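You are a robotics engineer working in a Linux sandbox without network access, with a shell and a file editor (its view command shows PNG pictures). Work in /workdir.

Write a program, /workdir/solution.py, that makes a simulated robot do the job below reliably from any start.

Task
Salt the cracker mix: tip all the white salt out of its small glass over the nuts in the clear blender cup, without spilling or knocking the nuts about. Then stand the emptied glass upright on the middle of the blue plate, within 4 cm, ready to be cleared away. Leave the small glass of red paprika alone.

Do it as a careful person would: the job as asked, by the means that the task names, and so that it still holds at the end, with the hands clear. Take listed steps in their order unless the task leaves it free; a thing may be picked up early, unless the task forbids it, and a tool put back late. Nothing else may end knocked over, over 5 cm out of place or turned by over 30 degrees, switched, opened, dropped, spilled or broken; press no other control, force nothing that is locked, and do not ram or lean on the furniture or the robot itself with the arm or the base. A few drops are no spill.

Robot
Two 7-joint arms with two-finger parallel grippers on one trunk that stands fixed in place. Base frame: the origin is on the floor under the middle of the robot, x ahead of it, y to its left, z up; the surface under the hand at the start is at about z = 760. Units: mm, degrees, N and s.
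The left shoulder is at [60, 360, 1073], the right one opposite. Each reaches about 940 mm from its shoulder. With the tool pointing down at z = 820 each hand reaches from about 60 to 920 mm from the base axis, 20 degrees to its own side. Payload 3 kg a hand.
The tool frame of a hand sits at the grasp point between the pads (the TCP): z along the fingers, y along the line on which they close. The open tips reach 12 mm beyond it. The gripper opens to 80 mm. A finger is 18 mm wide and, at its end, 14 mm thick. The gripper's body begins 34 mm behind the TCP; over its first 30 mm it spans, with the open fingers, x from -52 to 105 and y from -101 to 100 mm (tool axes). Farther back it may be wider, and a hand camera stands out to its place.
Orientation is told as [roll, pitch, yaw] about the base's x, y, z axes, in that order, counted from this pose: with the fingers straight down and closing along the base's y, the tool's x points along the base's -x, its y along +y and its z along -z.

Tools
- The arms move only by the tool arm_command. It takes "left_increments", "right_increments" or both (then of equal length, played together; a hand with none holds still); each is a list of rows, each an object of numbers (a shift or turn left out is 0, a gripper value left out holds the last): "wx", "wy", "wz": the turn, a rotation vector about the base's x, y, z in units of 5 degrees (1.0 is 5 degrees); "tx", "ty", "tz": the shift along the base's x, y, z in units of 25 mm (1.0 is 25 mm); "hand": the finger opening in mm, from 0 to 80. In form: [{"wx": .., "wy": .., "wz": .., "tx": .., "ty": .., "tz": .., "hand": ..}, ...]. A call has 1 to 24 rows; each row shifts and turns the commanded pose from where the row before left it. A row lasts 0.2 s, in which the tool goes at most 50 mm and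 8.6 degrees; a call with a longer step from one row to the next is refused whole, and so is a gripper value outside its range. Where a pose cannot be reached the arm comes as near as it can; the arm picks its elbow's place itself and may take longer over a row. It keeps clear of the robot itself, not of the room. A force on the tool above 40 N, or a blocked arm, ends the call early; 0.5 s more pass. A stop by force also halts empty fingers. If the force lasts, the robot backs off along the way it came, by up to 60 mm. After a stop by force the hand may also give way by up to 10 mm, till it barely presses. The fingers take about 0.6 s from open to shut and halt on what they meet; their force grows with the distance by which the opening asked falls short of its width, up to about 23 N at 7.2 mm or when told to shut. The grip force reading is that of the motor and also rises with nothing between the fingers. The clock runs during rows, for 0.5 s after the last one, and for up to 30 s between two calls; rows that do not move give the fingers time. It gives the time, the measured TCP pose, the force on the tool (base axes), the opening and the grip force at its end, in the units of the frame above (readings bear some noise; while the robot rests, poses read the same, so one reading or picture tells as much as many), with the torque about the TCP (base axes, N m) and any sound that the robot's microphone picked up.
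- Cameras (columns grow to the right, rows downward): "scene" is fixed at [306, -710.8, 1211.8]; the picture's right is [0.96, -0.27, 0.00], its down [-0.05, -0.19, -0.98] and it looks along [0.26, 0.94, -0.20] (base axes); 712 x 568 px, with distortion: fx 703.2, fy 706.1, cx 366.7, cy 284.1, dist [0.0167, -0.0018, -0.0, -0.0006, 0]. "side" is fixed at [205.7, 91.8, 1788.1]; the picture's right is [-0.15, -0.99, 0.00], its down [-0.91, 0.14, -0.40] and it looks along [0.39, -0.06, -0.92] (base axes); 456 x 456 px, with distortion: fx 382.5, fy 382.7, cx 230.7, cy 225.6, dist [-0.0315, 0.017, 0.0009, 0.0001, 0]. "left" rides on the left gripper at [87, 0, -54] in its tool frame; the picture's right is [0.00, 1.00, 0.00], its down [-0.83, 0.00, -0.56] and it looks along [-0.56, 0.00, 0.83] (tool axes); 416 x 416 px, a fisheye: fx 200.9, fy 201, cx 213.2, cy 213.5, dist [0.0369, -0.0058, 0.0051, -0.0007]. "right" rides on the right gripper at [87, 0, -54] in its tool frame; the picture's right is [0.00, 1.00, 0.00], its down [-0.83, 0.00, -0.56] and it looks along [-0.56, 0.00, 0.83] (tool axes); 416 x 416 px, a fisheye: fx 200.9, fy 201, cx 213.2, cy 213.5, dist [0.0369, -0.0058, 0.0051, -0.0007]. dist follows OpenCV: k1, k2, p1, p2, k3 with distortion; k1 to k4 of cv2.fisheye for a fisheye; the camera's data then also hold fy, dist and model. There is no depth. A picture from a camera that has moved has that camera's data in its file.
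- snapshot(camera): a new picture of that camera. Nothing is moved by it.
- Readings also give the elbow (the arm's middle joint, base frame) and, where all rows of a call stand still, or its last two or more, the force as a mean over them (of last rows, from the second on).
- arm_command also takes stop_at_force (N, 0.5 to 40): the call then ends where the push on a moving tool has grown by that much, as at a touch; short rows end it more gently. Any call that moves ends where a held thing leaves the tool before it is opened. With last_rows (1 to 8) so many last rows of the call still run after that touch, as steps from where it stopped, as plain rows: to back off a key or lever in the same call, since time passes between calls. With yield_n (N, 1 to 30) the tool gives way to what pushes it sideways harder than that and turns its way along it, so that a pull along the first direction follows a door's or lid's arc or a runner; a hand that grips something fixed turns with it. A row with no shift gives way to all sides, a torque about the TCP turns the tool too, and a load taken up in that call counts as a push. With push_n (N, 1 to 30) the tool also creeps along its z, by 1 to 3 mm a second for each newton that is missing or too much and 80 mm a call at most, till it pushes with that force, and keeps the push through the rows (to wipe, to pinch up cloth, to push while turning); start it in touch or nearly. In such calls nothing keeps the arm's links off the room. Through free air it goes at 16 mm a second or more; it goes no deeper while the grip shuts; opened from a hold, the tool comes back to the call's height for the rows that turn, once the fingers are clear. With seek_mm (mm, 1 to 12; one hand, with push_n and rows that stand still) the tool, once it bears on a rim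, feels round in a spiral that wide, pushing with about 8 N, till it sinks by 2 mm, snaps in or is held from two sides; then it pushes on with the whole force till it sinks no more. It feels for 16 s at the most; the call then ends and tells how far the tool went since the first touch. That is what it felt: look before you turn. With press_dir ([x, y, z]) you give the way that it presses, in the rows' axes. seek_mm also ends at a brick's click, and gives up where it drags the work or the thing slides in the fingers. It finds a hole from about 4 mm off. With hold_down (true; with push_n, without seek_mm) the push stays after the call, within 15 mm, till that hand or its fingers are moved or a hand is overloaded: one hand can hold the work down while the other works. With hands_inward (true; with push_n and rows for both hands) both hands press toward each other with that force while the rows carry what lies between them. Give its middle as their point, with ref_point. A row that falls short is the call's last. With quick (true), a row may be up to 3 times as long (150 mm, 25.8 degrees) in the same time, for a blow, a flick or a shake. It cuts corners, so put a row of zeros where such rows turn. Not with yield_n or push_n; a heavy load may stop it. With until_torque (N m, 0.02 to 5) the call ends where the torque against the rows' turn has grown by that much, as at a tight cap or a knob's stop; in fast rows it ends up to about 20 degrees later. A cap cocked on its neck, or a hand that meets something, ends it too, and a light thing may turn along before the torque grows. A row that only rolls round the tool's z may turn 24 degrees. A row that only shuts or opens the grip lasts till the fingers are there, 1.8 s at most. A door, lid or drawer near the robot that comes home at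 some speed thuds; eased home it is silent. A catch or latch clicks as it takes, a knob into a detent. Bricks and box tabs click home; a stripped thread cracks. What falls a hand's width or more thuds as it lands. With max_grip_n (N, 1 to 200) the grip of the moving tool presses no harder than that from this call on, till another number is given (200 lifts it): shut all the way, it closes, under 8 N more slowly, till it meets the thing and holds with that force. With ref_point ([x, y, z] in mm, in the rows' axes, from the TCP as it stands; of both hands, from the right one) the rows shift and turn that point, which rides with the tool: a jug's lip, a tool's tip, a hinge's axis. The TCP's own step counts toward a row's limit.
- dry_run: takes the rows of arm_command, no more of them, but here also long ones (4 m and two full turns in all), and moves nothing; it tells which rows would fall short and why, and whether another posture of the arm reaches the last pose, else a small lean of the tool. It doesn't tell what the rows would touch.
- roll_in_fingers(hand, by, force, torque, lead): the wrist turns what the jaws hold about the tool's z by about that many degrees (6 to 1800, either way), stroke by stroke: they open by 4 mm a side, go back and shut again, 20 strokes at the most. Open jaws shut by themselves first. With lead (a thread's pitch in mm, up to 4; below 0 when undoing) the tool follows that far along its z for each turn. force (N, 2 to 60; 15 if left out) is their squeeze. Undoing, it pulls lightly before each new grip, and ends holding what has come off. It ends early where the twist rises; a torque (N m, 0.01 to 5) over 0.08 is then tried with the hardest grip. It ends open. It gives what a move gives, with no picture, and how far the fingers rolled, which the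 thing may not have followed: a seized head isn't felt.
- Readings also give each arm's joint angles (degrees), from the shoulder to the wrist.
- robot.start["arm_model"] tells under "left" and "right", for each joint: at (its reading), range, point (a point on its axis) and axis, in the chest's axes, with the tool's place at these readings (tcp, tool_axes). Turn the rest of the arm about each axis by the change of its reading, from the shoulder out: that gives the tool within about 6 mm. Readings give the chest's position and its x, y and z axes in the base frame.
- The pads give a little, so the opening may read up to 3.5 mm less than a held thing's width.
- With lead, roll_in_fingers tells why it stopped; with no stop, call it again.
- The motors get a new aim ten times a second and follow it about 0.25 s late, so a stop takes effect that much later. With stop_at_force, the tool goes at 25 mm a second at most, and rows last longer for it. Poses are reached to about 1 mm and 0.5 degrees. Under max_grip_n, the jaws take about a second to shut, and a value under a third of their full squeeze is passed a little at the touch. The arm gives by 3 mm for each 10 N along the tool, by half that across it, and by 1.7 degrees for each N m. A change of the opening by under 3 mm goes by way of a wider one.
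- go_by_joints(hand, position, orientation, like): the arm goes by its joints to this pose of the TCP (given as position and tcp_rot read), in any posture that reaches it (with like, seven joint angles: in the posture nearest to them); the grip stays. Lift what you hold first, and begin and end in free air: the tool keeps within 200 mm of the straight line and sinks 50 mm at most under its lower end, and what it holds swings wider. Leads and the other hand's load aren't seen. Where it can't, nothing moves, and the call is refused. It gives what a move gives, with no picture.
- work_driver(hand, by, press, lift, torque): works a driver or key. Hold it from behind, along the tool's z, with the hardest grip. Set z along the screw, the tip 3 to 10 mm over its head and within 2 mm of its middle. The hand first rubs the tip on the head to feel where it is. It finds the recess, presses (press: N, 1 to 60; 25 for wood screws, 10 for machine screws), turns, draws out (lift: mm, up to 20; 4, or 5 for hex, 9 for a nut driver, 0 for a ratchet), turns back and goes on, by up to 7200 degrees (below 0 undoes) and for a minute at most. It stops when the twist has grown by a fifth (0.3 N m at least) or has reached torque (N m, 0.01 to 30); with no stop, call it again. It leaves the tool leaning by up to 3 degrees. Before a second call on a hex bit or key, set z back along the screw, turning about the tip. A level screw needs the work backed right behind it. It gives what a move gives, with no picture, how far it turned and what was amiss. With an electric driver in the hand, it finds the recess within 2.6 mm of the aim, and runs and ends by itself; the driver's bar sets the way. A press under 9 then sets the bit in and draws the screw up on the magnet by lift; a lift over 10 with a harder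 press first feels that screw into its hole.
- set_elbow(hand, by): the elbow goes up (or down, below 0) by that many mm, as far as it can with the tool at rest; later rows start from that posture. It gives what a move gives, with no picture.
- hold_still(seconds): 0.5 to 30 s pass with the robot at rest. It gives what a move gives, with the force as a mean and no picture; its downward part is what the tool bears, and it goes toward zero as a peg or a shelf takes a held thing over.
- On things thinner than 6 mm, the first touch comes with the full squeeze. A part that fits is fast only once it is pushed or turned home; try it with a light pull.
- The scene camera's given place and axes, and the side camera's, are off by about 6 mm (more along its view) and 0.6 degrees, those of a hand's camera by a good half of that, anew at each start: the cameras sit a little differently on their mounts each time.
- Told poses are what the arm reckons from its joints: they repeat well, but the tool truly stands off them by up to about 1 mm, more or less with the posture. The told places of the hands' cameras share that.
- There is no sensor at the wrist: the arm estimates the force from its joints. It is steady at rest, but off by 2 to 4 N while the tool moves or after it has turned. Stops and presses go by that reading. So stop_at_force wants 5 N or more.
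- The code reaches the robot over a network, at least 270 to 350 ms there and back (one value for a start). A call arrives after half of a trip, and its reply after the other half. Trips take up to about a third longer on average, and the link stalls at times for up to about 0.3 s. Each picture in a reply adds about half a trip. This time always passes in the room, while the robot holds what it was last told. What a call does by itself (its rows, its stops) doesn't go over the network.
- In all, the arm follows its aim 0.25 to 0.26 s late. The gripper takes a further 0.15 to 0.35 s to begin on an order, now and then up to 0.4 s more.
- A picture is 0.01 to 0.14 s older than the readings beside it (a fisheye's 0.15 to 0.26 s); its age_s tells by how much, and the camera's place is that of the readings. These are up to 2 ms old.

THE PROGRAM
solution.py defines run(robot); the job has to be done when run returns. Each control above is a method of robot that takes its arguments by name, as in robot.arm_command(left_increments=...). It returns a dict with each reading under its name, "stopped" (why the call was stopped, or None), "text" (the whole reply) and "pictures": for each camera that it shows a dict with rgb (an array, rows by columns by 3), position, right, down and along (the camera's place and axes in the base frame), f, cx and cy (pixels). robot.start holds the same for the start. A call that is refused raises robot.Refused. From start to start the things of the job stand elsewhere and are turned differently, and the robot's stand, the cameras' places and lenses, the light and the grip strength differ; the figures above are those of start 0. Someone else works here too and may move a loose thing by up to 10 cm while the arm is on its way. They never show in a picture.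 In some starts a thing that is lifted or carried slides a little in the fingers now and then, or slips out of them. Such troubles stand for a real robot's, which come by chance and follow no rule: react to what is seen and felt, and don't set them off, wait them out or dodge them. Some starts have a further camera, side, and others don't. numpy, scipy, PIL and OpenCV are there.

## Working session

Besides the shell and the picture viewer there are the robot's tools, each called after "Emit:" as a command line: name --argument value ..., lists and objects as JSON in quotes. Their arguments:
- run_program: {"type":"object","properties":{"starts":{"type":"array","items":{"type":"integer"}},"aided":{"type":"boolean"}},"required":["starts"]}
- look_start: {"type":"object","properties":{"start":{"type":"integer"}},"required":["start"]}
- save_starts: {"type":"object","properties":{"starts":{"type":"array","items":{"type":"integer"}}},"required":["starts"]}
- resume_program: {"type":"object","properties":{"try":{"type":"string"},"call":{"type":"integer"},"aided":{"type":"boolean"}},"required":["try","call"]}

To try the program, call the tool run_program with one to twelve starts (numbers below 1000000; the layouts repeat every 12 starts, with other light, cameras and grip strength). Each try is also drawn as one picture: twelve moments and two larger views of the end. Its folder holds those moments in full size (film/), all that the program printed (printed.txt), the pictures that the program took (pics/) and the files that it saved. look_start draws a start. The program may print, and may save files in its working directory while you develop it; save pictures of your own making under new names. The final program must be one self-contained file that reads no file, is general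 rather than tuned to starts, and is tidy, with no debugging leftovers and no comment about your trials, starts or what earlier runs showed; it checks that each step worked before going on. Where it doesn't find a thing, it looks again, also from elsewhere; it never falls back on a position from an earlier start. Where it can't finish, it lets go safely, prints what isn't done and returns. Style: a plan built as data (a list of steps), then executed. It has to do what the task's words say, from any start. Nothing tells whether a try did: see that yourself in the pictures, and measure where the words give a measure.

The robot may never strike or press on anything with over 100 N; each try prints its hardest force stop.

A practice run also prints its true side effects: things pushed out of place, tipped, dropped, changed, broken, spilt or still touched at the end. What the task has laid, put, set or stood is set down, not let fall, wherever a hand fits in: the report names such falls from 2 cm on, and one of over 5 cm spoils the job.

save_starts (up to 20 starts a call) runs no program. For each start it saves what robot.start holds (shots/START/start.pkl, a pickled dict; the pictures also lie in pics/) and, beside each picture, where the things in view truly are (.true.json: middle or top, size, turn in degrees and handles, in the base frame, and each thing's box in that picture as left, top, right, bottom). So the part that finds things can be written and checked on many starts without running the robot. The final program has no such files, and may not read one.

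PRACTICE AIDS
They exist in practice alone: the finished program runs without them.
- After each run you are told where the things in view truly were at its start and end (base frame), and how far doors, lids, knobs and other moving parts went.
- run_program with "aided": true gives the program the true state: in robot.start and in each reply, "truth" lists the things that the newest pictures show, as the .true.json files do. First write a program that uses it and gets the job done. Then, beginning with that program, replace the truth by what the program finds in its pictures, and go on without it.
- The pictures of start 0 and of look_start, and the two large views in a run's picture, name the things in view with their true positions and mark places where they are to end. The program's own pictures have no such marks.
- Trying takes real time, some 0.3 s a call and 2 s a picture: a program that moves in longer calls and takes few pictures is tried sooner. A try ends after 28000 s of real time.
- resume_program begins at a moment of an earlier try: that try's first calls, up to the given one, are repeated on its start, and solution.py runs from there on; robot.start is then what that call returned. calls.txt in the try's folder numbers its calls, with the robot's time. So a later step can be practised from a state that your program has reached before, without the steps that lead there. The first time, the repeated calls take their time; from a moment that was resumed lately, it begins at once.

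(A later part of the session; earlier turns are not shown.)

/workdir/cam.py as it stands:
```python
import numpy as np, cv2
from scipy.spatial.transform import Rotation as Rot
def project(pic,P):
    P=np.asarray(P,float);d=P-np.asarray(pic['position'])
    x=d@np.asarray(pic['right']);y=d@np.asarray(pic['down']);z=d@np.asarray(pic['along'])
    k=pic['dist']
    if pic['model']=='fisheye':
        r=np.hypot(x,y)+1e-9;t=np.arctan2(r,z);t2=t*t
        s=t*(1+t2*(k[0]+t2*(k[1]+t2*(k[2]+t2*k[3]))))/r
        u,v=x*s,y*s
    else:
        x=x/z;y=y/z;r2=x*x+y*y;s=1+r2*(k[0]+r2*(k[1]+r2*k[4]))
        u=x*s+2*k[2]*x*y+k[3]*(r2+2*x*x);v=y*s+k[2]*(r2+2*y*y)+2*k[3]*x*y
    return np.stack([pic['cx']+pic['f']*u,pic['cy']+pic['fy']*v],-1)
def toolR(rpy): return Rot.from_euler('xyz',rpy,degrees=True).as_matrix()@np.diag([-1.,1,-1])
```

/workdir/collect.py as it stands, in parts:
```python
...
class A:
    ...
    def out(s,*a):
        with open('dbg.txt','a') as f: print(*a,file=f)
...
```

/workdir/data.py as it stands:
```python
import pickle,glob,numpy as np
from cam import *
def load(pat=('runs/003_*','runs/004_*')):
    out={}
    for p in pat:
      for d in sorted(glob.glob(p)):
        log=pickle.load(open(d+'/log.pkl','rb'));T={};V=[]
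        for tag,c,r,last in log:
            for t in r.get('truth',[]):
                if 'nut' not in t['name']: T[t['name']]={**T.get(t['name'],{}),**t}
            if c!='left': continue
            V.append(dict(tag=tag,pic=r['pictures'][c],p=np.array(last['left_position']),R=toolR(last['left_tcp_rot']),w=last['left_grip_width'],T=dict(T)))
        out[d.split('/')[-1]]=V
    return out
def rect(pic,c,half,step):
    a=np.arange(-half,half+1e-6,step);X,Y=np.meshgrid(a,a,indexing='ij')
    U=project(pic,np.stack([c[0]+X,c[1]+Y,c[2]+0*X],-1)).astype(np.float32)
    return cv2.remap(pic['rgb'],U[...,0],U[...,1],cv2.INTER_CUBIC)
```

View /workdir/v/z.png

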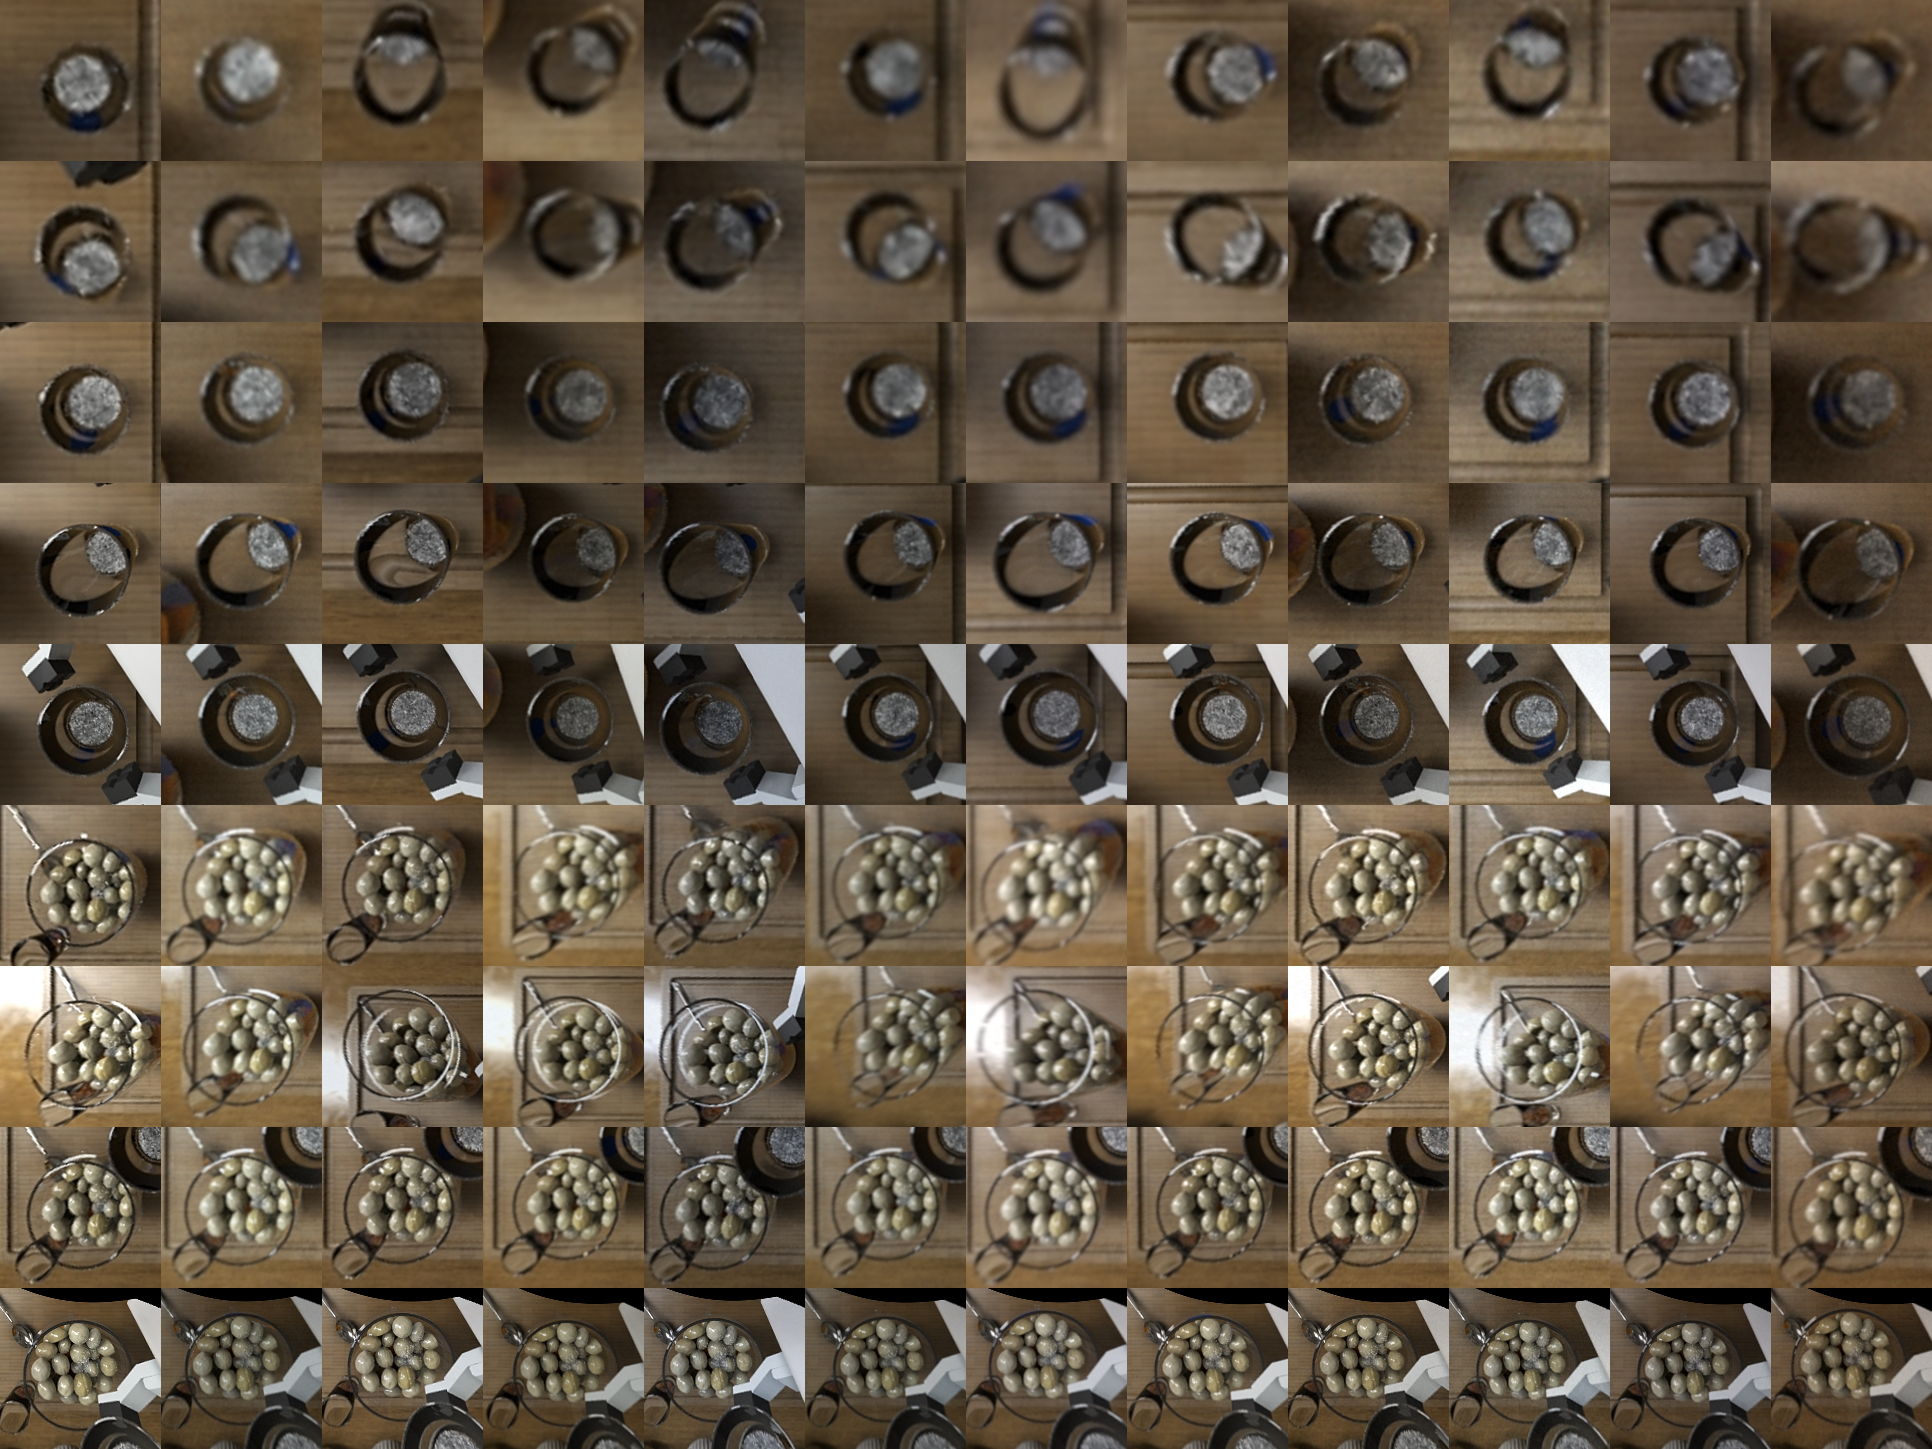

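```bash
cd /workdir && cat > per.py <<'E'
import itertools
import cv2
import numpy as np
from scipy import ndimage

UP = np.array([0.0, 0.0, 1.0])
GLASS_RADIUS, GLASS_FOOT_RADIUS, GLASS_HEIGHT, SALT_DEPTH = 20.3, 15.5, 56.0, 43.0
CUP_RADIUS = 50.0
PLATE_RADIUS = 99.0


def corners(low, high):
    return np.array(list(itertools.product(*zip(low, high))), float)


def circle(radius, count=48):
    turn = np.linspace(0, 2 * np.pi, count, endpoint=False)
    return radius * np.c_[np.cos(turn), np.sin(turn), np.zeros(count)]


def grid(*axes):
    return np.stack(np.meshgrid(*axes, indexing="ij"), -1)


def hand_boxes(opening):
    half = opening / 2
    return [((-22, -102, -105), (22, 102, -34)),
            ((-9, half, -10), (9, half + 14, 12)), ((-9, -half - 14, -10), (9, -half, 12)),
            ((-10, half + 4, -36), (10, half + 26, -10)), ((-10, -half - 26, -36), (10, -half - 4, -10)),
            ((-52, -21, -84), (-22, 21, -43)), ((76, -14, -82), (110, 14, -46))]


def box_points(low, high, step=5.0):
    points = grid(*[np.linspace(a, b, int((b - a) / step) + 2) for a, b in zip(low, high)]).reshape(-1, 3)
    return points[((points == low) | (points == high)).any(1)]


class View:
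    def __init__(self, picture, position, rotation, opening):
        self.picture, self.position, self.rotation, self.opening = picture, position, rotation, opening
        self.origin = np.array(picture["position"], float)
        self.axes = np.array([picture["right"], picture["down"], picture["along"]], float)
        self.log = np.log(picture["rgb"].astype(np.float32) + 8)
        self.grey = np.log(picture["rgb"].astype(np.float32) @ np.float32([0.5, 0.4, 0.1]) + 8)
        rows, columns = np.indices(self.grey.shape)
        self.free = (np.hypot(columns - picture["cx"], rows - picture["cy"]) < 1.1 * picture["f"]).astype(np.float32)

    def hide_hand(self):
        for box in hand_boxes(self.opening)[:5]:
            self.hide(self.position + box_points(*box) @ self.rotation.T)

    def hide(self, points):
        hull = cv2.convexHull(np.round(self.project(points)).astype(np.int32))
        cv2.fillConvexPoly(self.free, hull, 0)
        cv2.polylines(self.free, [hull], True, 0, 5)

    def project(self, points):
        x, y, z = np.moveaxis((points - self.origin) @ self.axes.T, -1, 0)
        off_axis = np.hypot(x, y) + 1e-9
        angle = np.arctan2(off_axis, z)
        bent = angle * np.polyval([*self.picture["dist"][3::-1], 1], np.minimum(angle, 1.5) ** 2) / off_axis
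        return np.stack([self.picture["cx"] + self.picture["f"] * x * bent,
                         self.picture["cy"] + self.picture["fy"] * y * bent], -1)

    def at(self, image, pixels):
        flat = pixels.reshape(-1, pixels.shape[-2], 2).astype(np.float32)
        values = cv2.remap(image, flat, None, cv2.INTER_LINEAR)
        return values.reshape(pixels.shape[:-1] + image.shape[2:])

    def sample(self, image, points):
        return self.at(image, self.project(points))


OFFSETS = grid(*[np.arange(-9.0, 9.1, 1.0)] * 3).reshape(-1, 3)
PAD = dict(x=8.7, y0=-0.3, y1=9.0, z0=-7.0, z1=10.5)


def pad_scores(view):
    total = 0
    P = PAD
    for side in (1, -1):
        inner, outer = side * (view.opening / 2 + P['y0']), side * (view.opening / 2 + P['y1'])
        outline = np.array([[P['x'], inner, P['z1']], [-P['x'], inner, P['z1']], [-P['x'], inner, P['z0']], [-P['x'], outer, P['z0']],
                            [P['x'], outer, P['z0']], [P['x'], outer, P['z1']]])
        pixels = view.project(view.position + (outline - OFFSETS[:, None]) @ view.rotation.T)
        edges = np.roll(pixels, -1, 1) - pixels
        normals = edges[..., ::-1] * [1, -1] / np.linalg.norm(edges, axis=-1, keepdims=True)
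        normals *= np.sign(((pixels - pixels.mean(1, keepdims=True)) * normals).sum(-1, keepdims=True))
        for part in np.linspace(0.15, 0.85, 6):
            spots = pixels + part * edges
            step = view.at(view.log[..., 0], spots + 1.5 * normals) - view.at(view.log[..., 0], spots - 1.5 * normals)
            total = total + np.tanh(step / 0.5).mean(1) / 12
    return total


def ring_map(view, centre, half, radius, width, step):
    span = np.arange(-half - radius - 4, half + radius + 4.01, step)
    points = centre + grid(span, span, [0.0])[:, :, 0]
    pixels = view.project(points)
    grey = cv2.GaussianBlur(view.at(view.grey, pixels), (0, 0), 0.8)
    free = cv2.erode(view.at(view.free, pixels), np.ones((3, 3)))
    slope = np.gradient(grey, step, axis=0) + 1j * np.gradient(grey, step, axis=1)
    field = slope ** 2 / (np.abs(slope) ** 2 + 0.03 ** 2) * free
    reach = int((radius + 2 * width) / step) + 1
    around = grid(*[np.arange(-reach, reach + 1) * step] * 2) @ [1, 1j]
    band = np.exp(-0.5 * ((np.abs(around) - radius) / width) ** 2)
    band /= band.sum()
    twice = 2 * np.angle(around)
    score = (cv2.filter2D(field.real, -1, band * np.cos(twice), borderType=cv2.BORDER_CONSTANT)
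             + cv2.filter2D(field.imag, -1, band * np.sin(twice), borderType=cv2.BORDER_CONSTANT))
    seen = cv2.filter2D(free, -1, band, borderType=cv2.BORDER_CONSTANT)
    return points, score / np.maximum(seen, 0.75)


def rings(view, centre, half, radius, width, step, count=12):
    points, score = ring_map(view, centre, half, radius, width, step)
    peaks = (score == ndimage.maximum_filter(score, int(radius / step))) & (score > 0.05)
    order = np.argsort(-score[peaks])[:count]
    return list(zip(points[peaks][order], score[peaks][order]))
E
cat > t9.py <<'E'
from data import *
from per import *
import time
np.set_printoptions(precision=1,suppress=True,linewidth=200)
D=load()
for k,V in D.items():
    tot=0;out=[]
    for v in V:
        if v['tag'] in('start','survey','hover','low','in'):
            w=View(v['pic'],v['p'],v['R'],v['w']);t=time.time();s=pad_scores(w);t=time.time()-t
            if v['tag']!='start': tot=tot+s
            out.append('%s%s %.2f'%(v['tag'][:2],OFFSETS[s.argmax()].astype(int),s.max()))
    print(k,' '.join(out),'| all',OFFSETS[tot.argmax()],'%.2fs'%t)
print([np.round((v['pic']['position']-v['p'])@v['R'],1).tolist() for v in V])
E
python3 t9.py
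```

```text
003_start11 st[-4  1  3] 0.74 su[-4  1  3] 0.47 ho[-3  2  3] 0.72 lo[-3  1  2] 0.69 in[-3  2  2] 0.69 | all [-4.  2.  3.] 0.03s
003_start2 st[ 4  4 -9] 0.55 su[ 3  3 -9] 0.70 ho[ 3  3 -9] 0.64 lo[ 3  3 -9] 0.67 in[ 2  3 -9] 0.68 | all [ 3.  3. -9.] 0.03s
003_start4 st[-4  1  0] 0.72 su[-3  0  1] 0.48 ho[-5  1  1] 0.62 lo[-4  1  1] 0.67 in[-4  2  1] 0.59 | all [-4.  1.  1.] 0.03s
004_start24 st[-1  2 -1] 0.74 su[-1  3 -1] 0.72 ho[-1  4 -1] 0.67 lo[-2  3 -1] 0.61 in[-1  3 -1] 0.69 | all [-1.  3. -1.] 0.03s
004_start25 st[-4  1  4] 0.75 su[-4  0  4] 0.67 ho[-3  0  3] 0.64 lo[-3  0  4] 0.67 in[-4  0  4] 0.66 | all [-4.  0.  4.] 0.03s
004_start26 st[-2 -2  2] 0.77 su[-2 -3  3] 0.73 ho[-3 -3  3] 0.69 lo[-2 -2  2] 0.68 in[-1 -3  2] 0.71 | all [-2. -3.  3.] 0.03s
004_start27 st[ 5  0 -1] 0.74 su[ 8 -2 -1] 0.37 ho[ 4 -1 -1] 0.71 lo[ 5 -1 -1] 0.72 in[ 4 -1 -1] 0.67 | all [ 4. -1. -1.] 0.03s
004_start28 st[-4 -1 -7] 0.73 su[-4 -2 -8] 0.58 ho[-4 -2 -8] 0.69 lo[-4 -2 -8] 0.66 in[-4 -2 -8] 0.67 | all [-4. -2. -8.] 0.03s
004_start29 st[ 1 -2 -1] 0.63 su[ 0 -2  0] 0.44 ho[ 1 -2  0] 0.63 lo[ 2 -2  0] 0.59 in[ 1 -2  0] 0.66 | all [ 1. -2.  0.] 0.03s
004_start30 st[-6 -1  4] 0.64 su[-6 -1  5] 0.53 ho[-5 -1  5] 0.63 lo[-5 -2  4] 0.58 in[-5 -1  5] 0.66 | all [-5. -1.  5.] 0.03s
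004_start31 st[ 0 -1  4] 0.66 su[-1  0  4] 0.47 ho[0 0 4] 0.66 lo[0 0 4] 0.65 in[0 0 4] 0.70 | all [0. 0. 4.] 0.03s
004_start32 st[-3 -1  0] 0.71 su[-3 -2  0] 0.37 ho[-3 -2 -1] 0.68 lo[-2 -2  0] 0.72 in[-3 -2  0] 0.71 | all [-3. -2.  0.] 0.03s
004_start33 st[ 2 -1 -5] 0.71 su[ 2 -2 -4] 0.47 ho[ 2 -2 -4] 0.68 lo[ 2 -2 -4] 0.61 in[ 2 -2 -4] 0.69 | all [ 2. -2. -4.] 0.03s
004_start34 st[ 2  0 -1] 0.77 su[ 5 -2 -2] 0.42 ho[ 2  1 -2] 0.60 lo[ 3 -1 -1] 0.57 in[ 2  0 -2] 0.69 | all [ 2.  0. -1.] 0.03s
004_start35 st[-8  1  7] 0.70 su[-6  1  6] 0.47 ho[-9  1  7] 0.66 lo[-9  1  6] 0.68 in[-9  1  6] 0.63 | all [-9.  1.  6.] 0.03s
[[86.1, 0.3, -53.7], [86.7, -0.8, -53.4], [86.6, -0.1, -53.7], [87.1, -0.2, -54.0], [86.8, 0.2, -53.1], [86.8, -0.2, -53.6], [86.9, -0.5, -53.9], [87.0, 0.1, -53.5], [85.8, -0.0, -53.4], [86.6, 0.3, -53.8], [86.6, -0.1, -53.9], [87.0, 0.0, -53.8], [86.8, 0.1, -54.1], [86.6, -0.2, -53.7]]
```

```bash
cd /workdir && ls -la && cat collect.py
```

```text
total 120
drwxr-xr-x  7 agent agent 4096 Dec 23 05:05 .
drwxr-xr-x 22 root  root  4096 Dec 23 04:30 ..
-rw-r--r--  1 agent agent  734 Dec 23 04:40 cam.py
-rw-r--r--  1 agent agent 6974 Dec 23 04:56 collect.py
-rw-r--r--  1 agent agent  856 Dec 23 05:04 data.py
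-rw-r--r--  1 agent agent 2982 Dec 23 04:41 kin.py
-rw-r--r--  1 agent agent  442 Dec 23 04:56 logm.py
-rw-r--r--  1 agent agent  658 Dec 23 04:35 mont.py
-rw-r--r--  1 agent agent 5476 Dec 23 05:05 per.py
drwxr-xr-x  2 agent agent 4096 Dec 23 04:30 pics
drwxr-xr-x 18 agent agent 4096 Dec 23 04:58 runs
drwxr-xr-x 22 agent agent 4096 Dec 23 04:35 shots
-rw-r--r--  1 agent agent 6974 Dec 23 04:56 solution.py
drwxr-xr-x  3 agent agent 4096 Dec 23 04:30 start0
-rw-r--r--  1 agent agent  665 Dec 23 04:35 summ.py
-rw-r--r--  1 agent agent  620 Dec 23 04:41 t1.py
-rw-r--r--  1 agent agent  944 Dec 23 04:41 t2.py
-rw-r--r--  1 agent agent 1186 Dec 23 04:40 t3.py
-rw-r--r--  1 agent agent  586 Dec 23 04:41 t4.py
-rw-r--r--  1 agent agent  572 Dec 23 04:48 t5.py
-rw-r--r--  1 agent agent  920 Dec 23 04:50 t6.py
-rw-r--r--  1 agent agent  797 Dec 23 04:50 t7.py
-rw-r--r--  1 agent agent  620 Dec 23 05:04 t8.py
-rw-r--r--  1 agent agent  611 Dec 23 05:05 t9.py
-rw-r--r--  1 agent agent  769 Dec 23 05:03 tr.py
drwxr-xr-x  2 agent agent 4096 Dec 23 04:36 v
-rw-r--r--  1 agent agent  557 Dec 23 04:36 zoom.py
import numpy as np, pickle
from scipy.spatial.transform import Rotation as Rot

SHOULDER=np.array([60,360,1073.]);UP=np.array([0,0,1.])
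DOWN=24; H=14
def Rz(a): return Rot.from_euler('z',a,degrees=True).as_matrix()
def heading(az): return np.array([np.cos(np.radians(az)),np.sin(np.radians(az)),0])
def bearing(p): return np.degrees(np.arctan2(p[1]-SHOULDER[1],p[0]-SHOULDER[0]))
def aim(az,down,roll=0):
    e=np.radians(down);f=heading(az)
    z=f*np.cos(e)-UP*np.sin(e);x=f*np.sin(e)+UP*np.cos(e)
    return np.c_[x,np.cross(z,x),z]@Rz(roll)
FLIP=np.diag([-1.,1,-1])
def box(lo,hi,s=6):
    g=np.meshgrid(*[np.linspace(a,b,max(2,int(np.ceil((b-a)/s))+1)) for a,b in zip(lo,hi)],indexing='ij')
    P=np.stack(g,-1).reshape(-1,3)
    return P[((P==lo)|(P==hi)).any(1)]
def hand_pts(w):
    h=w/2
    F=np.vstack([box([-9,h,-10],[9,h+14,12],4),box([-10,h+6,-36],[10,h+26,-10],4)])
    return np.vstack([box([-22,-102,-105],[22,102,-34]),box([-52,-21,-84],[-22,21,-43]),box([76,-14,-82],[110,14,-46]),F,F*[1,-1,1]])
def cup_dist(P,c):
    r=np.hypot(P[:,0]-c[0],P[:,1]-c[1]);z=P[:,2]
    rad=52-(888-np.minimum(z,888))*0.12
    return (np.hypot(np.maximum(r-rad,0),np.maximum(z-888,0))+np.minimum(np.maximum(r-rad,z-888),0)).min()
def slack(p,R):
    d=p-SHOULDER;a=d@R[:,2]
    return 719-np.hypot(a-207,np.sqrt(d@d-a*a)-88)
def plan(g,c):
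    best=None;Hd=hand_pts(58)
    for inw in range(10,80,2):
        az=bearing(g)-inw;R=aim(az,DOWN);f=heading(az);P=np.array([g[0],g[1],844-H])-2*f
        path=[P-20*f+105*UP,P-35*f+8*UP,P]
        m=slack(P,R)
        if m<3: continue
        cl=min(cup_dist(Hd@R.T+path[i]+(path[i+1]-path[i])*t,c) for i in (0,1) for t in np.linspace(0,1,8))
        sc=min(cl,22)+.5*min(m,12)-.05*abs(inw-35)
        if best is None or sc>best[0]: best=(sc,az,cl,m,path,R)
    return best
class A:
    def __init__(s,robot):
        s.r=robot;s.last=robot.start;s.truth={};s.log=[];s.note(robot.start);s.log.append(('start','left',robot.start,robot.start))
    def tr(s,r):
        for t in r.get('truth',[]) or []:
            if 'nut' not in t['name']: s.truth.setdefault(t['name'],{}).update(t)
    def note(s,r,tag=None):
        s.last=r;s.tr(r)
        if tag: s.out(tag,'t',r['clock'],r['left_position'],'q',np.round(r['left_joint angles']).astype(int).tolist(),'w',r['left_grip_width'],r['left_grip_force'],'F',r['left_wrist_force'],r['stopped'],[k for k in r if 'sound' in k],[l for l in r['text'].split('\n') if not l.startswith(('left','right','chest','clock'))])
    def out(s,*a):
        with open('dbg.txt','a') as f: print(*a,file=f)
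    def pose(s):
        return np.array(s.last['left_position']),Rot.from_euler('xyz',s.last['left_tcp_rot'],degrees=True).as_matrix()@FLIP
    def rows(s,poses,mm=30,deg=7,hand=None):
        p,R=s.pose();rows=[]
        for q,Q in poses:
            d=q-p;w=np.degrees(Rot.from_matrix(Q@R.T).as_rotvec())
            n=max(1,int(np.ceil(max(np.linalg.norm(d)/mm,np.linalg.norm(w)/deg))))
            row=dict(zip(('tx','ty','tz','wx','wy','wz'),map(float,np.r_[d/n/25,w/n/5])))
            if hand is not None: row['hand']=hand
            rows+=[row]*n;p,R=q,Q
        return rows
    def go(s,tag,poses,mm=30,deg=7,hand=None,**k):
        rows=s.rows(poses,mm,deg,hand)
        for i in range(0,len(rows),24):
            s.note(s.r.arm_command(left_increments=rows[i:i+24],**k),tag)
        p,R=s.pose();s.out('    miss',np.round(p-poses[-1][0],1),round(np.degrees(Rot.from_matrix(R@poses[-1][1].T).magnitude()),1))
    def snap(s,tag,*cams):
        for c in cams or ['left']:
            r=s.r.snapshot(camera=c);s.log.append((tag,c,r,s.last));s.tr(r)
        p,R=s.pose();t=s.truth['salt glass']
        s.out('    ',tag,'glass',t['centre'],t['tilt'],'in tool',np.round((t['centre']-p)@R,1),'cup',s.truth['blender cup']['centre'],'plate',s.truth.get('side plate',{}).get('top'))
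    def g(s): return np.array(s.truth['salt glass']['centre'])
    def c(s): return np.array(s.truth['blender cup']['centre'])
def run(robot):
    a=A(robot)
    try: job(a,robot)
    finally: pickle.dump(a.log,open('log.pkl','wb'))
def job(a,robot):
    R=aim(-50,50);p=np.array([690,90,1040])
    a.note(robot.go_by_joints(hand='left',position=p.tolist(),orientation=Rot.from_matrix(R@FLIP).as_euler('xyz',degrees=True).tolist(),like=[25,25,-5,105,75,25,85]),'survey')
    a.snap('survey')
    a.go('survey2',[(np.array([790,130,1020.]),aim(-60,42))],mm=45);a.snap('survey2')
    for attempt in range(4):
        g,c=a.g(),a.c()
        if a.truth['salt glass']['tilt']>10: return
        b=plan(g,c)
        if b is None: print('no grasp',g,c);return
        sc,az,cl,m,path,R=b;print('az %.0f clear %.1f slack %.1f'%(az,cl,m))
        if cl<4: return
        d=robot.dry_run(left_increments=a.rows([(q,R) for q in path],1000,1000));a.out('DRY',{k:v for k,v in d.items() if k!='truth'})
        ok=True
        for tag,q,mm in zip(('hover','low','in'),path,(35,20,10)):
            a.go(tag,[(q,R)],mm=mm,hand=58);a.snap(tag)
            if np.linalg.norm(a.g()-g)>4 or np.linalg.norm(a.c()-c)>4:
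                print('moved at',tag,a.g()-g,a.c()-c);ok=False
                if tag!='hover': a.go('up',[(path[1],R),(path[0],R)])
                break
        if not ok: continue
        a.note(robot.arm_command(left_increments=[{'hand':0}]),'shut')
        P=path[2];f=heading(az)
        a.go('lift',[(P+12*UP,R),(P+125*UP-15*f,R)],mm=14)
        a.snap('lift')
        if a.last['left_grip_width']>25: break
        print('lost at lift');a.snap('lost','scene');a.go('open',[(path[0],R)],hand=58);a.snap('again')
    u=R.T@UP
    def pour(down,roll,zl):
        c=a.c();Q=aim(bearing(c)-16,down,roll);U=Q@u;hd=np.array([U[0],U[1],0]);hd/=np.linalg.norm(hd)
        tau=np.arccos(U[2]);lip=H*U+20*(hd*np.cos(tau)-UP*np.sin(tau))
        return np.array([c[0],c[1],888+zl])-8*hd-lip,Q
    c=a.c();az=bearing(c)-16
    near=(np.array([c[0],c[1],965])-105*heading(az),aim(az,DOWN))
    a.go('near',[near],mm=25);a.snap('near')
    a.go('tilt',[pour(30,25,68),pour(35,70,40)],mm=20);a.snap('tilt')
    a.go('tilt2',[pour(35,90,32),pour(35,105,28)],deg=6)
    a.go('pour',[pour(35,120,25),pour(33,135,22),pour(29,150,20),pour(24,158,20)],deg=2.5)
    a.note(robot.hold_still(seconds=1.0));a.snap('poured')
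    a.go('back',[pour(*x) for x in [(29,150,24),(35,120,30),(35,90,36),(35,70,44),(30,25,72)]]+[near],deg=8)
    t=np.array(a.truth['side plate']['top']);az=bearing(t)-45;R=aim(az,DOWN);f=heading(az)
    a.go('carry',[(np.array([t[0],t[1],965])-130*f,R)],mm=40);a.snap('plate')
    t=np.array(a.truth['side plate']['top'])
    a.go('above',[(t+(42+45)*UP,R)],mm=25);a.snap('above')
    t=np.array(a.truth['side plate']['top'])
    a.go('near',[(t+(42+8)*UP,R)],mm=12)
    a.go('touch',[(t+(42-12)*UP,R)],mm=1,stop_at_force=6);a.snap('touch')
    a.note(robot.arm_command(left_increments=[{'hand':70}]),'open')
    p,R=a.pose()
    a.go('away',[(p-35*f+10*UP,R),(p-35*f+120*UP,R)],mm=20);a.snap('end')
```

```bash
cd /workdir && cat per.py && cat data.py && cat cam.py && cat logm.py && cat tr.py
```

```text
import itertools
import cv2
import numpy as np
from scipy import ndimage

UP = np.array([0.0, 0.0, 1.0])
GLASS_RADIUS, GLASS_FOOT_RADIUS, GLASS_HEIGHT, SALT_DEPTH = 20.3, 15.5, 56.0, 43.0
CUP_RADIUS = 50.0
PLATE_RADIUS = 99.0


def corners(low, high):
    return np.array(list(itertools.product(*zip(low, high))), float)


def circle(radius, count=48):
    turn = np.linspace(0, 2 * np.pi, count, endpoint=False)
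    return radius * np.c_[np.cos(turn), np.sin(turn), np.zeros(count)]


def grid(*axes):
    return np.stack(np.meshgrid(*axes, indexing="ij"), -1)


def hand_boxes(opening):
    half = opening / 2
    return [((-22, -102, -105), (22, 102, -34)),
            ((-9, half, -10), (9, half + 14, 12)), ((-9, -half - 14, -10), (9, -half, 12)),
            ((-10, half + 4, -36), (10, half + 26, -10)), ((-10, -half - 26, -36), (10, -half - 4, -10)),
            ((-52, -21, -84), (-22, 21, -43)), ((76, -14, -82), (110, 14, -46))]


def box_points(low, high, step=5.0):
    points = grid(*[np.linspace(a, b, int((b - a) / step) + 2) for a, b in zip(low, high)]).reshape(-1, 3)
    return points[((points == low) | (points == high)).any(1)]


class View:
    def __init__(self, picture, position, rotation, opening):
        self.picture, self.position, self.rotation, self.opening = picture, position, rotation, opening
        self.origin = np.array(picture["position"], float)
        self.axes = np.array([picture["right"], picture["down"], picture["along"]], float)
        self.log = np.log(picture["rgb"].astype(np.float32) + 8)
        self.grey = np.log(picture["rgb"].astype(np.float32) @ np.float32([0.5, 0.4, 0.1]) + 8)
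        rows, columns = np.indices(self.grey.shape)
        self.free = (np.hypot(columns - picture["cx"], rows - picture["cy"]) < 1.1 * picture["f"]).astype(np.float32)

    def hide_hand(self):
        for box in hand_boxes(self.opening)[:5]:
            self.hide(self.position + box_points(*box) @ self.rotation.T)

    def hide(self, points):
        hull = cv2.convexHull(np.round(self.project(points)).astype(np.int32))
        cv2.fillConvexPoly(self.free, hull, 0)
        cv2.polylines(self.free, [hull], True, 0, 5)

    def project(self, points):
        x, y, z = np.moveaxis((points - self.origin) @ self.axes.T, -1, 0)
        off_axis = np.hypot(x, y) + 1e-9
        angle = np.arctan2(off_axis, z)
        bent = angle * np.polyval([*self.picture["dist"][3::-1], 1], np.minimum(angle, 1.5) ** 2) / off_axis
        return np.stack([self.picture["cx"] + self.picture["f"] * x * bent,
                         self.picture["cy"] + self.picture["fy"] * y * bent], -1)

    def at(self, image, pixels):
        flat = pixels.reshape(-1, pixels.shape[-2], 2).astype(np.float32)
        values = cv2.remap(image, flat, None, cv2.INTER_LINEAR)
        return values.reshape(pixels.shape[:-1] + image.shape[2:])

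    def sample(self, image, points):
        return self.at(image, self.project(points))


OFFSETS = grid(*[np.arange(-9.0, 9.1, 1.0)] * 3).reshape(-1, 3)
PAD = dict(x=8.7, y0=-0.3, y1=9.0, z0=-7.0, z1=10.5)


def pad_scores(view):
    total = 0
    P = PAD
    for side in (1, -1):
        inner, outer = side * (view.opening / 2 + P['y0']), side * (view.opening / 2 + P['y1'])
        outline = np.array([[P['x'], inner, P['z1']], [-P['x'], inner, P['z1']], [-P['x'], inner, P['z0']], [-P['x'], outer, P['z0']],
                            [P['x'], outer, P['z0']], [P['x'], outer, P['z1']]])
        pixels = view.project(view.position + (outline - OFFSETS[:, None]) @ view.rotation.T)
        edges = np.roll(pixels, -1, 1) - pixels
        normals = edges[..., ::-1] * [1, -1] / np.linalg.norm(edges, axis=-1, keepdims=True)
        normals *= np.sign(((pixels - pixels.mean(1, keepdims=True)) * normals).sum(-1, keepdims=True))
        for part in np.linspace(0.15, 0.85, 6):
            spots = pixels + part * edges
            step = view.at(view.log[..., 0], spots + 1.5 * normals) - view.at(view.log[..., 0], spots - 1.5 * normals)
            total = total + np.tanh(step / 0.5).mean(1) / 12
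    return total


def ring_map(view, centre, half, radius, width, step):
    span = np.arange(-half - radius - 4, half + radius + 4.01, step)
    points = centre + grid(span, span, [0.0])[:, :, 0]
    pixels = view.project(points)
    grey = cv2.GaussianBlur(view.at(view.grey, pixels), (0, 0), 0.8)
    free = cv2.erode(view.at(view.free, pixels), np.ones((3, 3)))
    slope = np.gradient(grey, step, axis=0) + 1j * np.gradient(grey, step, axis=1)
    field = slope ** 2 / (np.abs(slope) ** 2 + 0.03 ** 2) * free
    reach = int((radius + 2 * width) / step) + 1
    around = grid(*[np.arange(-reach, reach + 1) * step] * 2) @ [1, 1j]
    band = np.exp(-0.5 * ((np.abs(around) - radius) / width) ** 2)
    band /= band.sum()
    twice = 2 * np.angle(around)
    score = (cv2.filter2D(field.real, -1, band * np.cos(twice), borderType=cv2.BORDER_CONSTANT)
             + cv2.filter2D(field.imag, -1, band * np.sin(twice), borderType=cv2.BORDER_CONSTANT))
    seen = cv2.filter2D(free, -1, band, borderType=cv2.BORDER_CONSTANT)
    return points, score / np.maximum(seen, 0.75)


def rings(view, centre, half, radius, width, step, count=12):
    points, score = ring_map(view, centre, half, radius, width, step)
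    peaks = (score == ndimage.maximum_filter(score, int(radius / step))) & (score > 0.05)
    order = np.argsort(-score[peaks])[:count]
    return list(zip(points[peaks][order], score[peaks][order]))
import pickle,glob,numpy as np
from cam import *
def load(pat=('runs/003_*','runs/004_*')):
    out={}
    for p in pat:
      for d in sorted(glob.glob(p)):
        log=pickle.load(open(d+'/log.pkl','rb'));T={};V=[]
        for tag,c,r,last in log:
            for t in r.get('truth',[]):
                if 'nut' not in t['name']: T[t['name']]={**T.get(t['name'],{}),**t}
            if c!='left': continue
            V.append(dict(tag=tag,pic=r['pictures'][c],p=np.array(last['left_position']),R=toolR(last['left_tcp_rot']),w=last['left_grip_width'],T=dict(T)))
        out[d.split('/')[-1]]=V
    return out
def rect(pic,c,half,step):
    a=np.arange(-half,half+1e-6,step);X,Y=np.meshgrid(a,a,indexing='ij')
    U=project(pic,np.stack([c[0]+X,c[1]+Y,c[2]+0*X],-1)).astype(np.float32)
    return cv2.remap(pic['rgb'],U[...,0],U[...,1],cv2.INTER_CUBIC)
import numpy as np, cv2
from scipy.spatial.transform import Rotation as Rot
def project(pic,P):
    P=np.asarray(P,float);d=P-np.asarray(pic['position'])
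    x=d@np.asarray(pic['right']);y=d@np.asarray(pic['down']);z=d@np.asarray(pic['along'])
    k=pic['dist']
    if pic['model']=='fisheye':
        r=np.hypot(x,y)+1e-9;t=np.arctan2(r,z);t2=t*t
        s=t*(1+t2*(k[0]+t2*(k[1]+t2*(k[2]+t2*k[3]))))/r
        u,v=x*s,y*s
    else:
        x=x/z;y=y/z;r2=x*x+y*y;s=1+r2*(k[0]+r2*(k[1]+r2*k[4]))
        u=x*s+2*k[2]*x*y+k[3]*(r2+2*x*x);v=y*s+k[2]*(r2+2*y*y)+2*k[3]*x*y
    return np.stack([pic['cx']+pic['f']*u,pic['cy']+pic['fy']*v],-1)
def toolR(rpy): return Rot.from_euler('xyz',rpy,degrees=True).as_matrix()@np.diag([-1.,1,-1])
import pickle, cv2, numpy as np, sys
log=pickle.load(open(sys.argv[1]+'/log.pkl','rb'));cam=sys.argv[2];cols=int(sys.argv[3])
ims=[]
for tag,c,r,*_ in log:
    if c!=cam: continue
    im=r['pictures'][c]['rgb'][:,:,::-1].copy()
    cv2.putText(im,tag,(5,25),0,0.7,(0,255,255),2);ims.append(im)
while len(ims)%cols: ims.append(np.zeros_like(ims[0]))
cv2.imwrite('v/z.png',np.vstack([np.hstack(ims[i:i+cols]) for i in range(0,len(ims),cols)]))
import pickle,sys,glob,numpy as np
from cam import *
for d in sorted(glob.glob(sys.argv[1])):
    log=pickle.load(open(d+'/log.pkl','rb'));T={};out=[]
    for tag,c,r,last in log:
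        for t in r['truth']:
            if 'nut' not in t['name']: T.setdefault(t['name'],{}).update(t)
        p=np.array(last['left_position']);R=toolR(last['left_tcp_rot'])
        g=(T['salt glass']['centre']-p)@R
        if tag in('in','lift','near','tilt','poured','plate','above','touch'): out.append('%s(%.0f,%.0f|%d)'%(tag[:2],g[0],g[2],T['salt glass']['tilt']))
        if tag in('above','touch','end'): out.append('P%d,%d'%tuple(T['side plate']['top'][:2]))
        if tag=='touch': out.append('z%.1f %s'%(p[2],'S' if last['stopped'] else '-'))
    print(d[-2:],' '.join(out))
```

```bash
cd /workdir && cat t8.py t9.py; ls runs; python3 logm.py runs/004_start31 left 5; python3 -c "
import json;d=json.load(open('shots/0/pics/000_left.true.json')) if False else None
import glob;print(glob.glob('shots/0/**',recursive=True))"
```

```text
from data import *
D=load();rows=[]
for tag in ('survey','survey2','hover','low','in'):
    r=[]
    for k,V in list(D.items())[3:]:
        v=[v for v in V if v['tag']==tag][0];g=np.array(v['T']['salt glass']['centre'])+[0,0,28]
        r.append(rect(v['pic'],g,36,.45)[:,:,::-1])
    rows.append(np.hstack(r))
for tag in ('survey','hover','near','tilt'):
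    r=[]
    for k,V in list(D.items())[3:]:
        v=[v for v in V if v['tag']==tag][0];g=np.array(v['T']['blender cup']['centre'])+[0,0,50]
        r.append(rect(v['pic'],g,72,.9)[:,:,::-1])
    rows.append(np.hstack(r))
cv2.imwrite('v/z.png',np.vstack(rows))
from data import *
from per import *
import time
np.set_printoptions(precision=1,suppress=True,linewidth=200)
D=load()
for k,V in D.items():
    tot=0;out=[]
    for v in V:
        if v['tag'] in('start','survey','hover','low','in'):
            w=View(v['pic'],v['p'],v['R'],v['w']);t=time.time();s=pad_scores(w);t=time.time()-t
            if v['tag']!='start': tot=tot+s
            out.append('%s%s %.2f'%(v['tag'][:2],OFFSETS[s.argmax()].astype(int),s.max()))
    print(k,' '.join(out),'| all',OFFSETS[tot.argmax()],'%.2fs'%t)
print([np.round((v['pic']['position']-v['p'])@v['R'],1).tolist() for v in V])
002_start8
003_start11
003_start2
003_start4
004_start24
004_start25
004_start26
004_start27
004_start28
004_start29
004_start30
004_start31
004_start32
004_start33
004_start34
004_start35
['shots/0/', 'shots/0/start.pkl', 'shots/0/pics', 'shots/0/pics/000_scene.png', 'shots/0/pics/000_left.json', 'shots/0/pics/000_left.png', 'shots/0/pics/000_side.true.json', 'shots/0/pics/000_scene.json', 'shots/0/pics/000_scene.true.json', 'shots/0/pics/000_right.true.json', 'shots/0/pics/000_right.png', 'shots/0/pics/000_left.true.json', 'shots/0/pics/000_side.json', 'shots/0/pics/000_right.json', 'shots/0/pics/000_side.png']
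```

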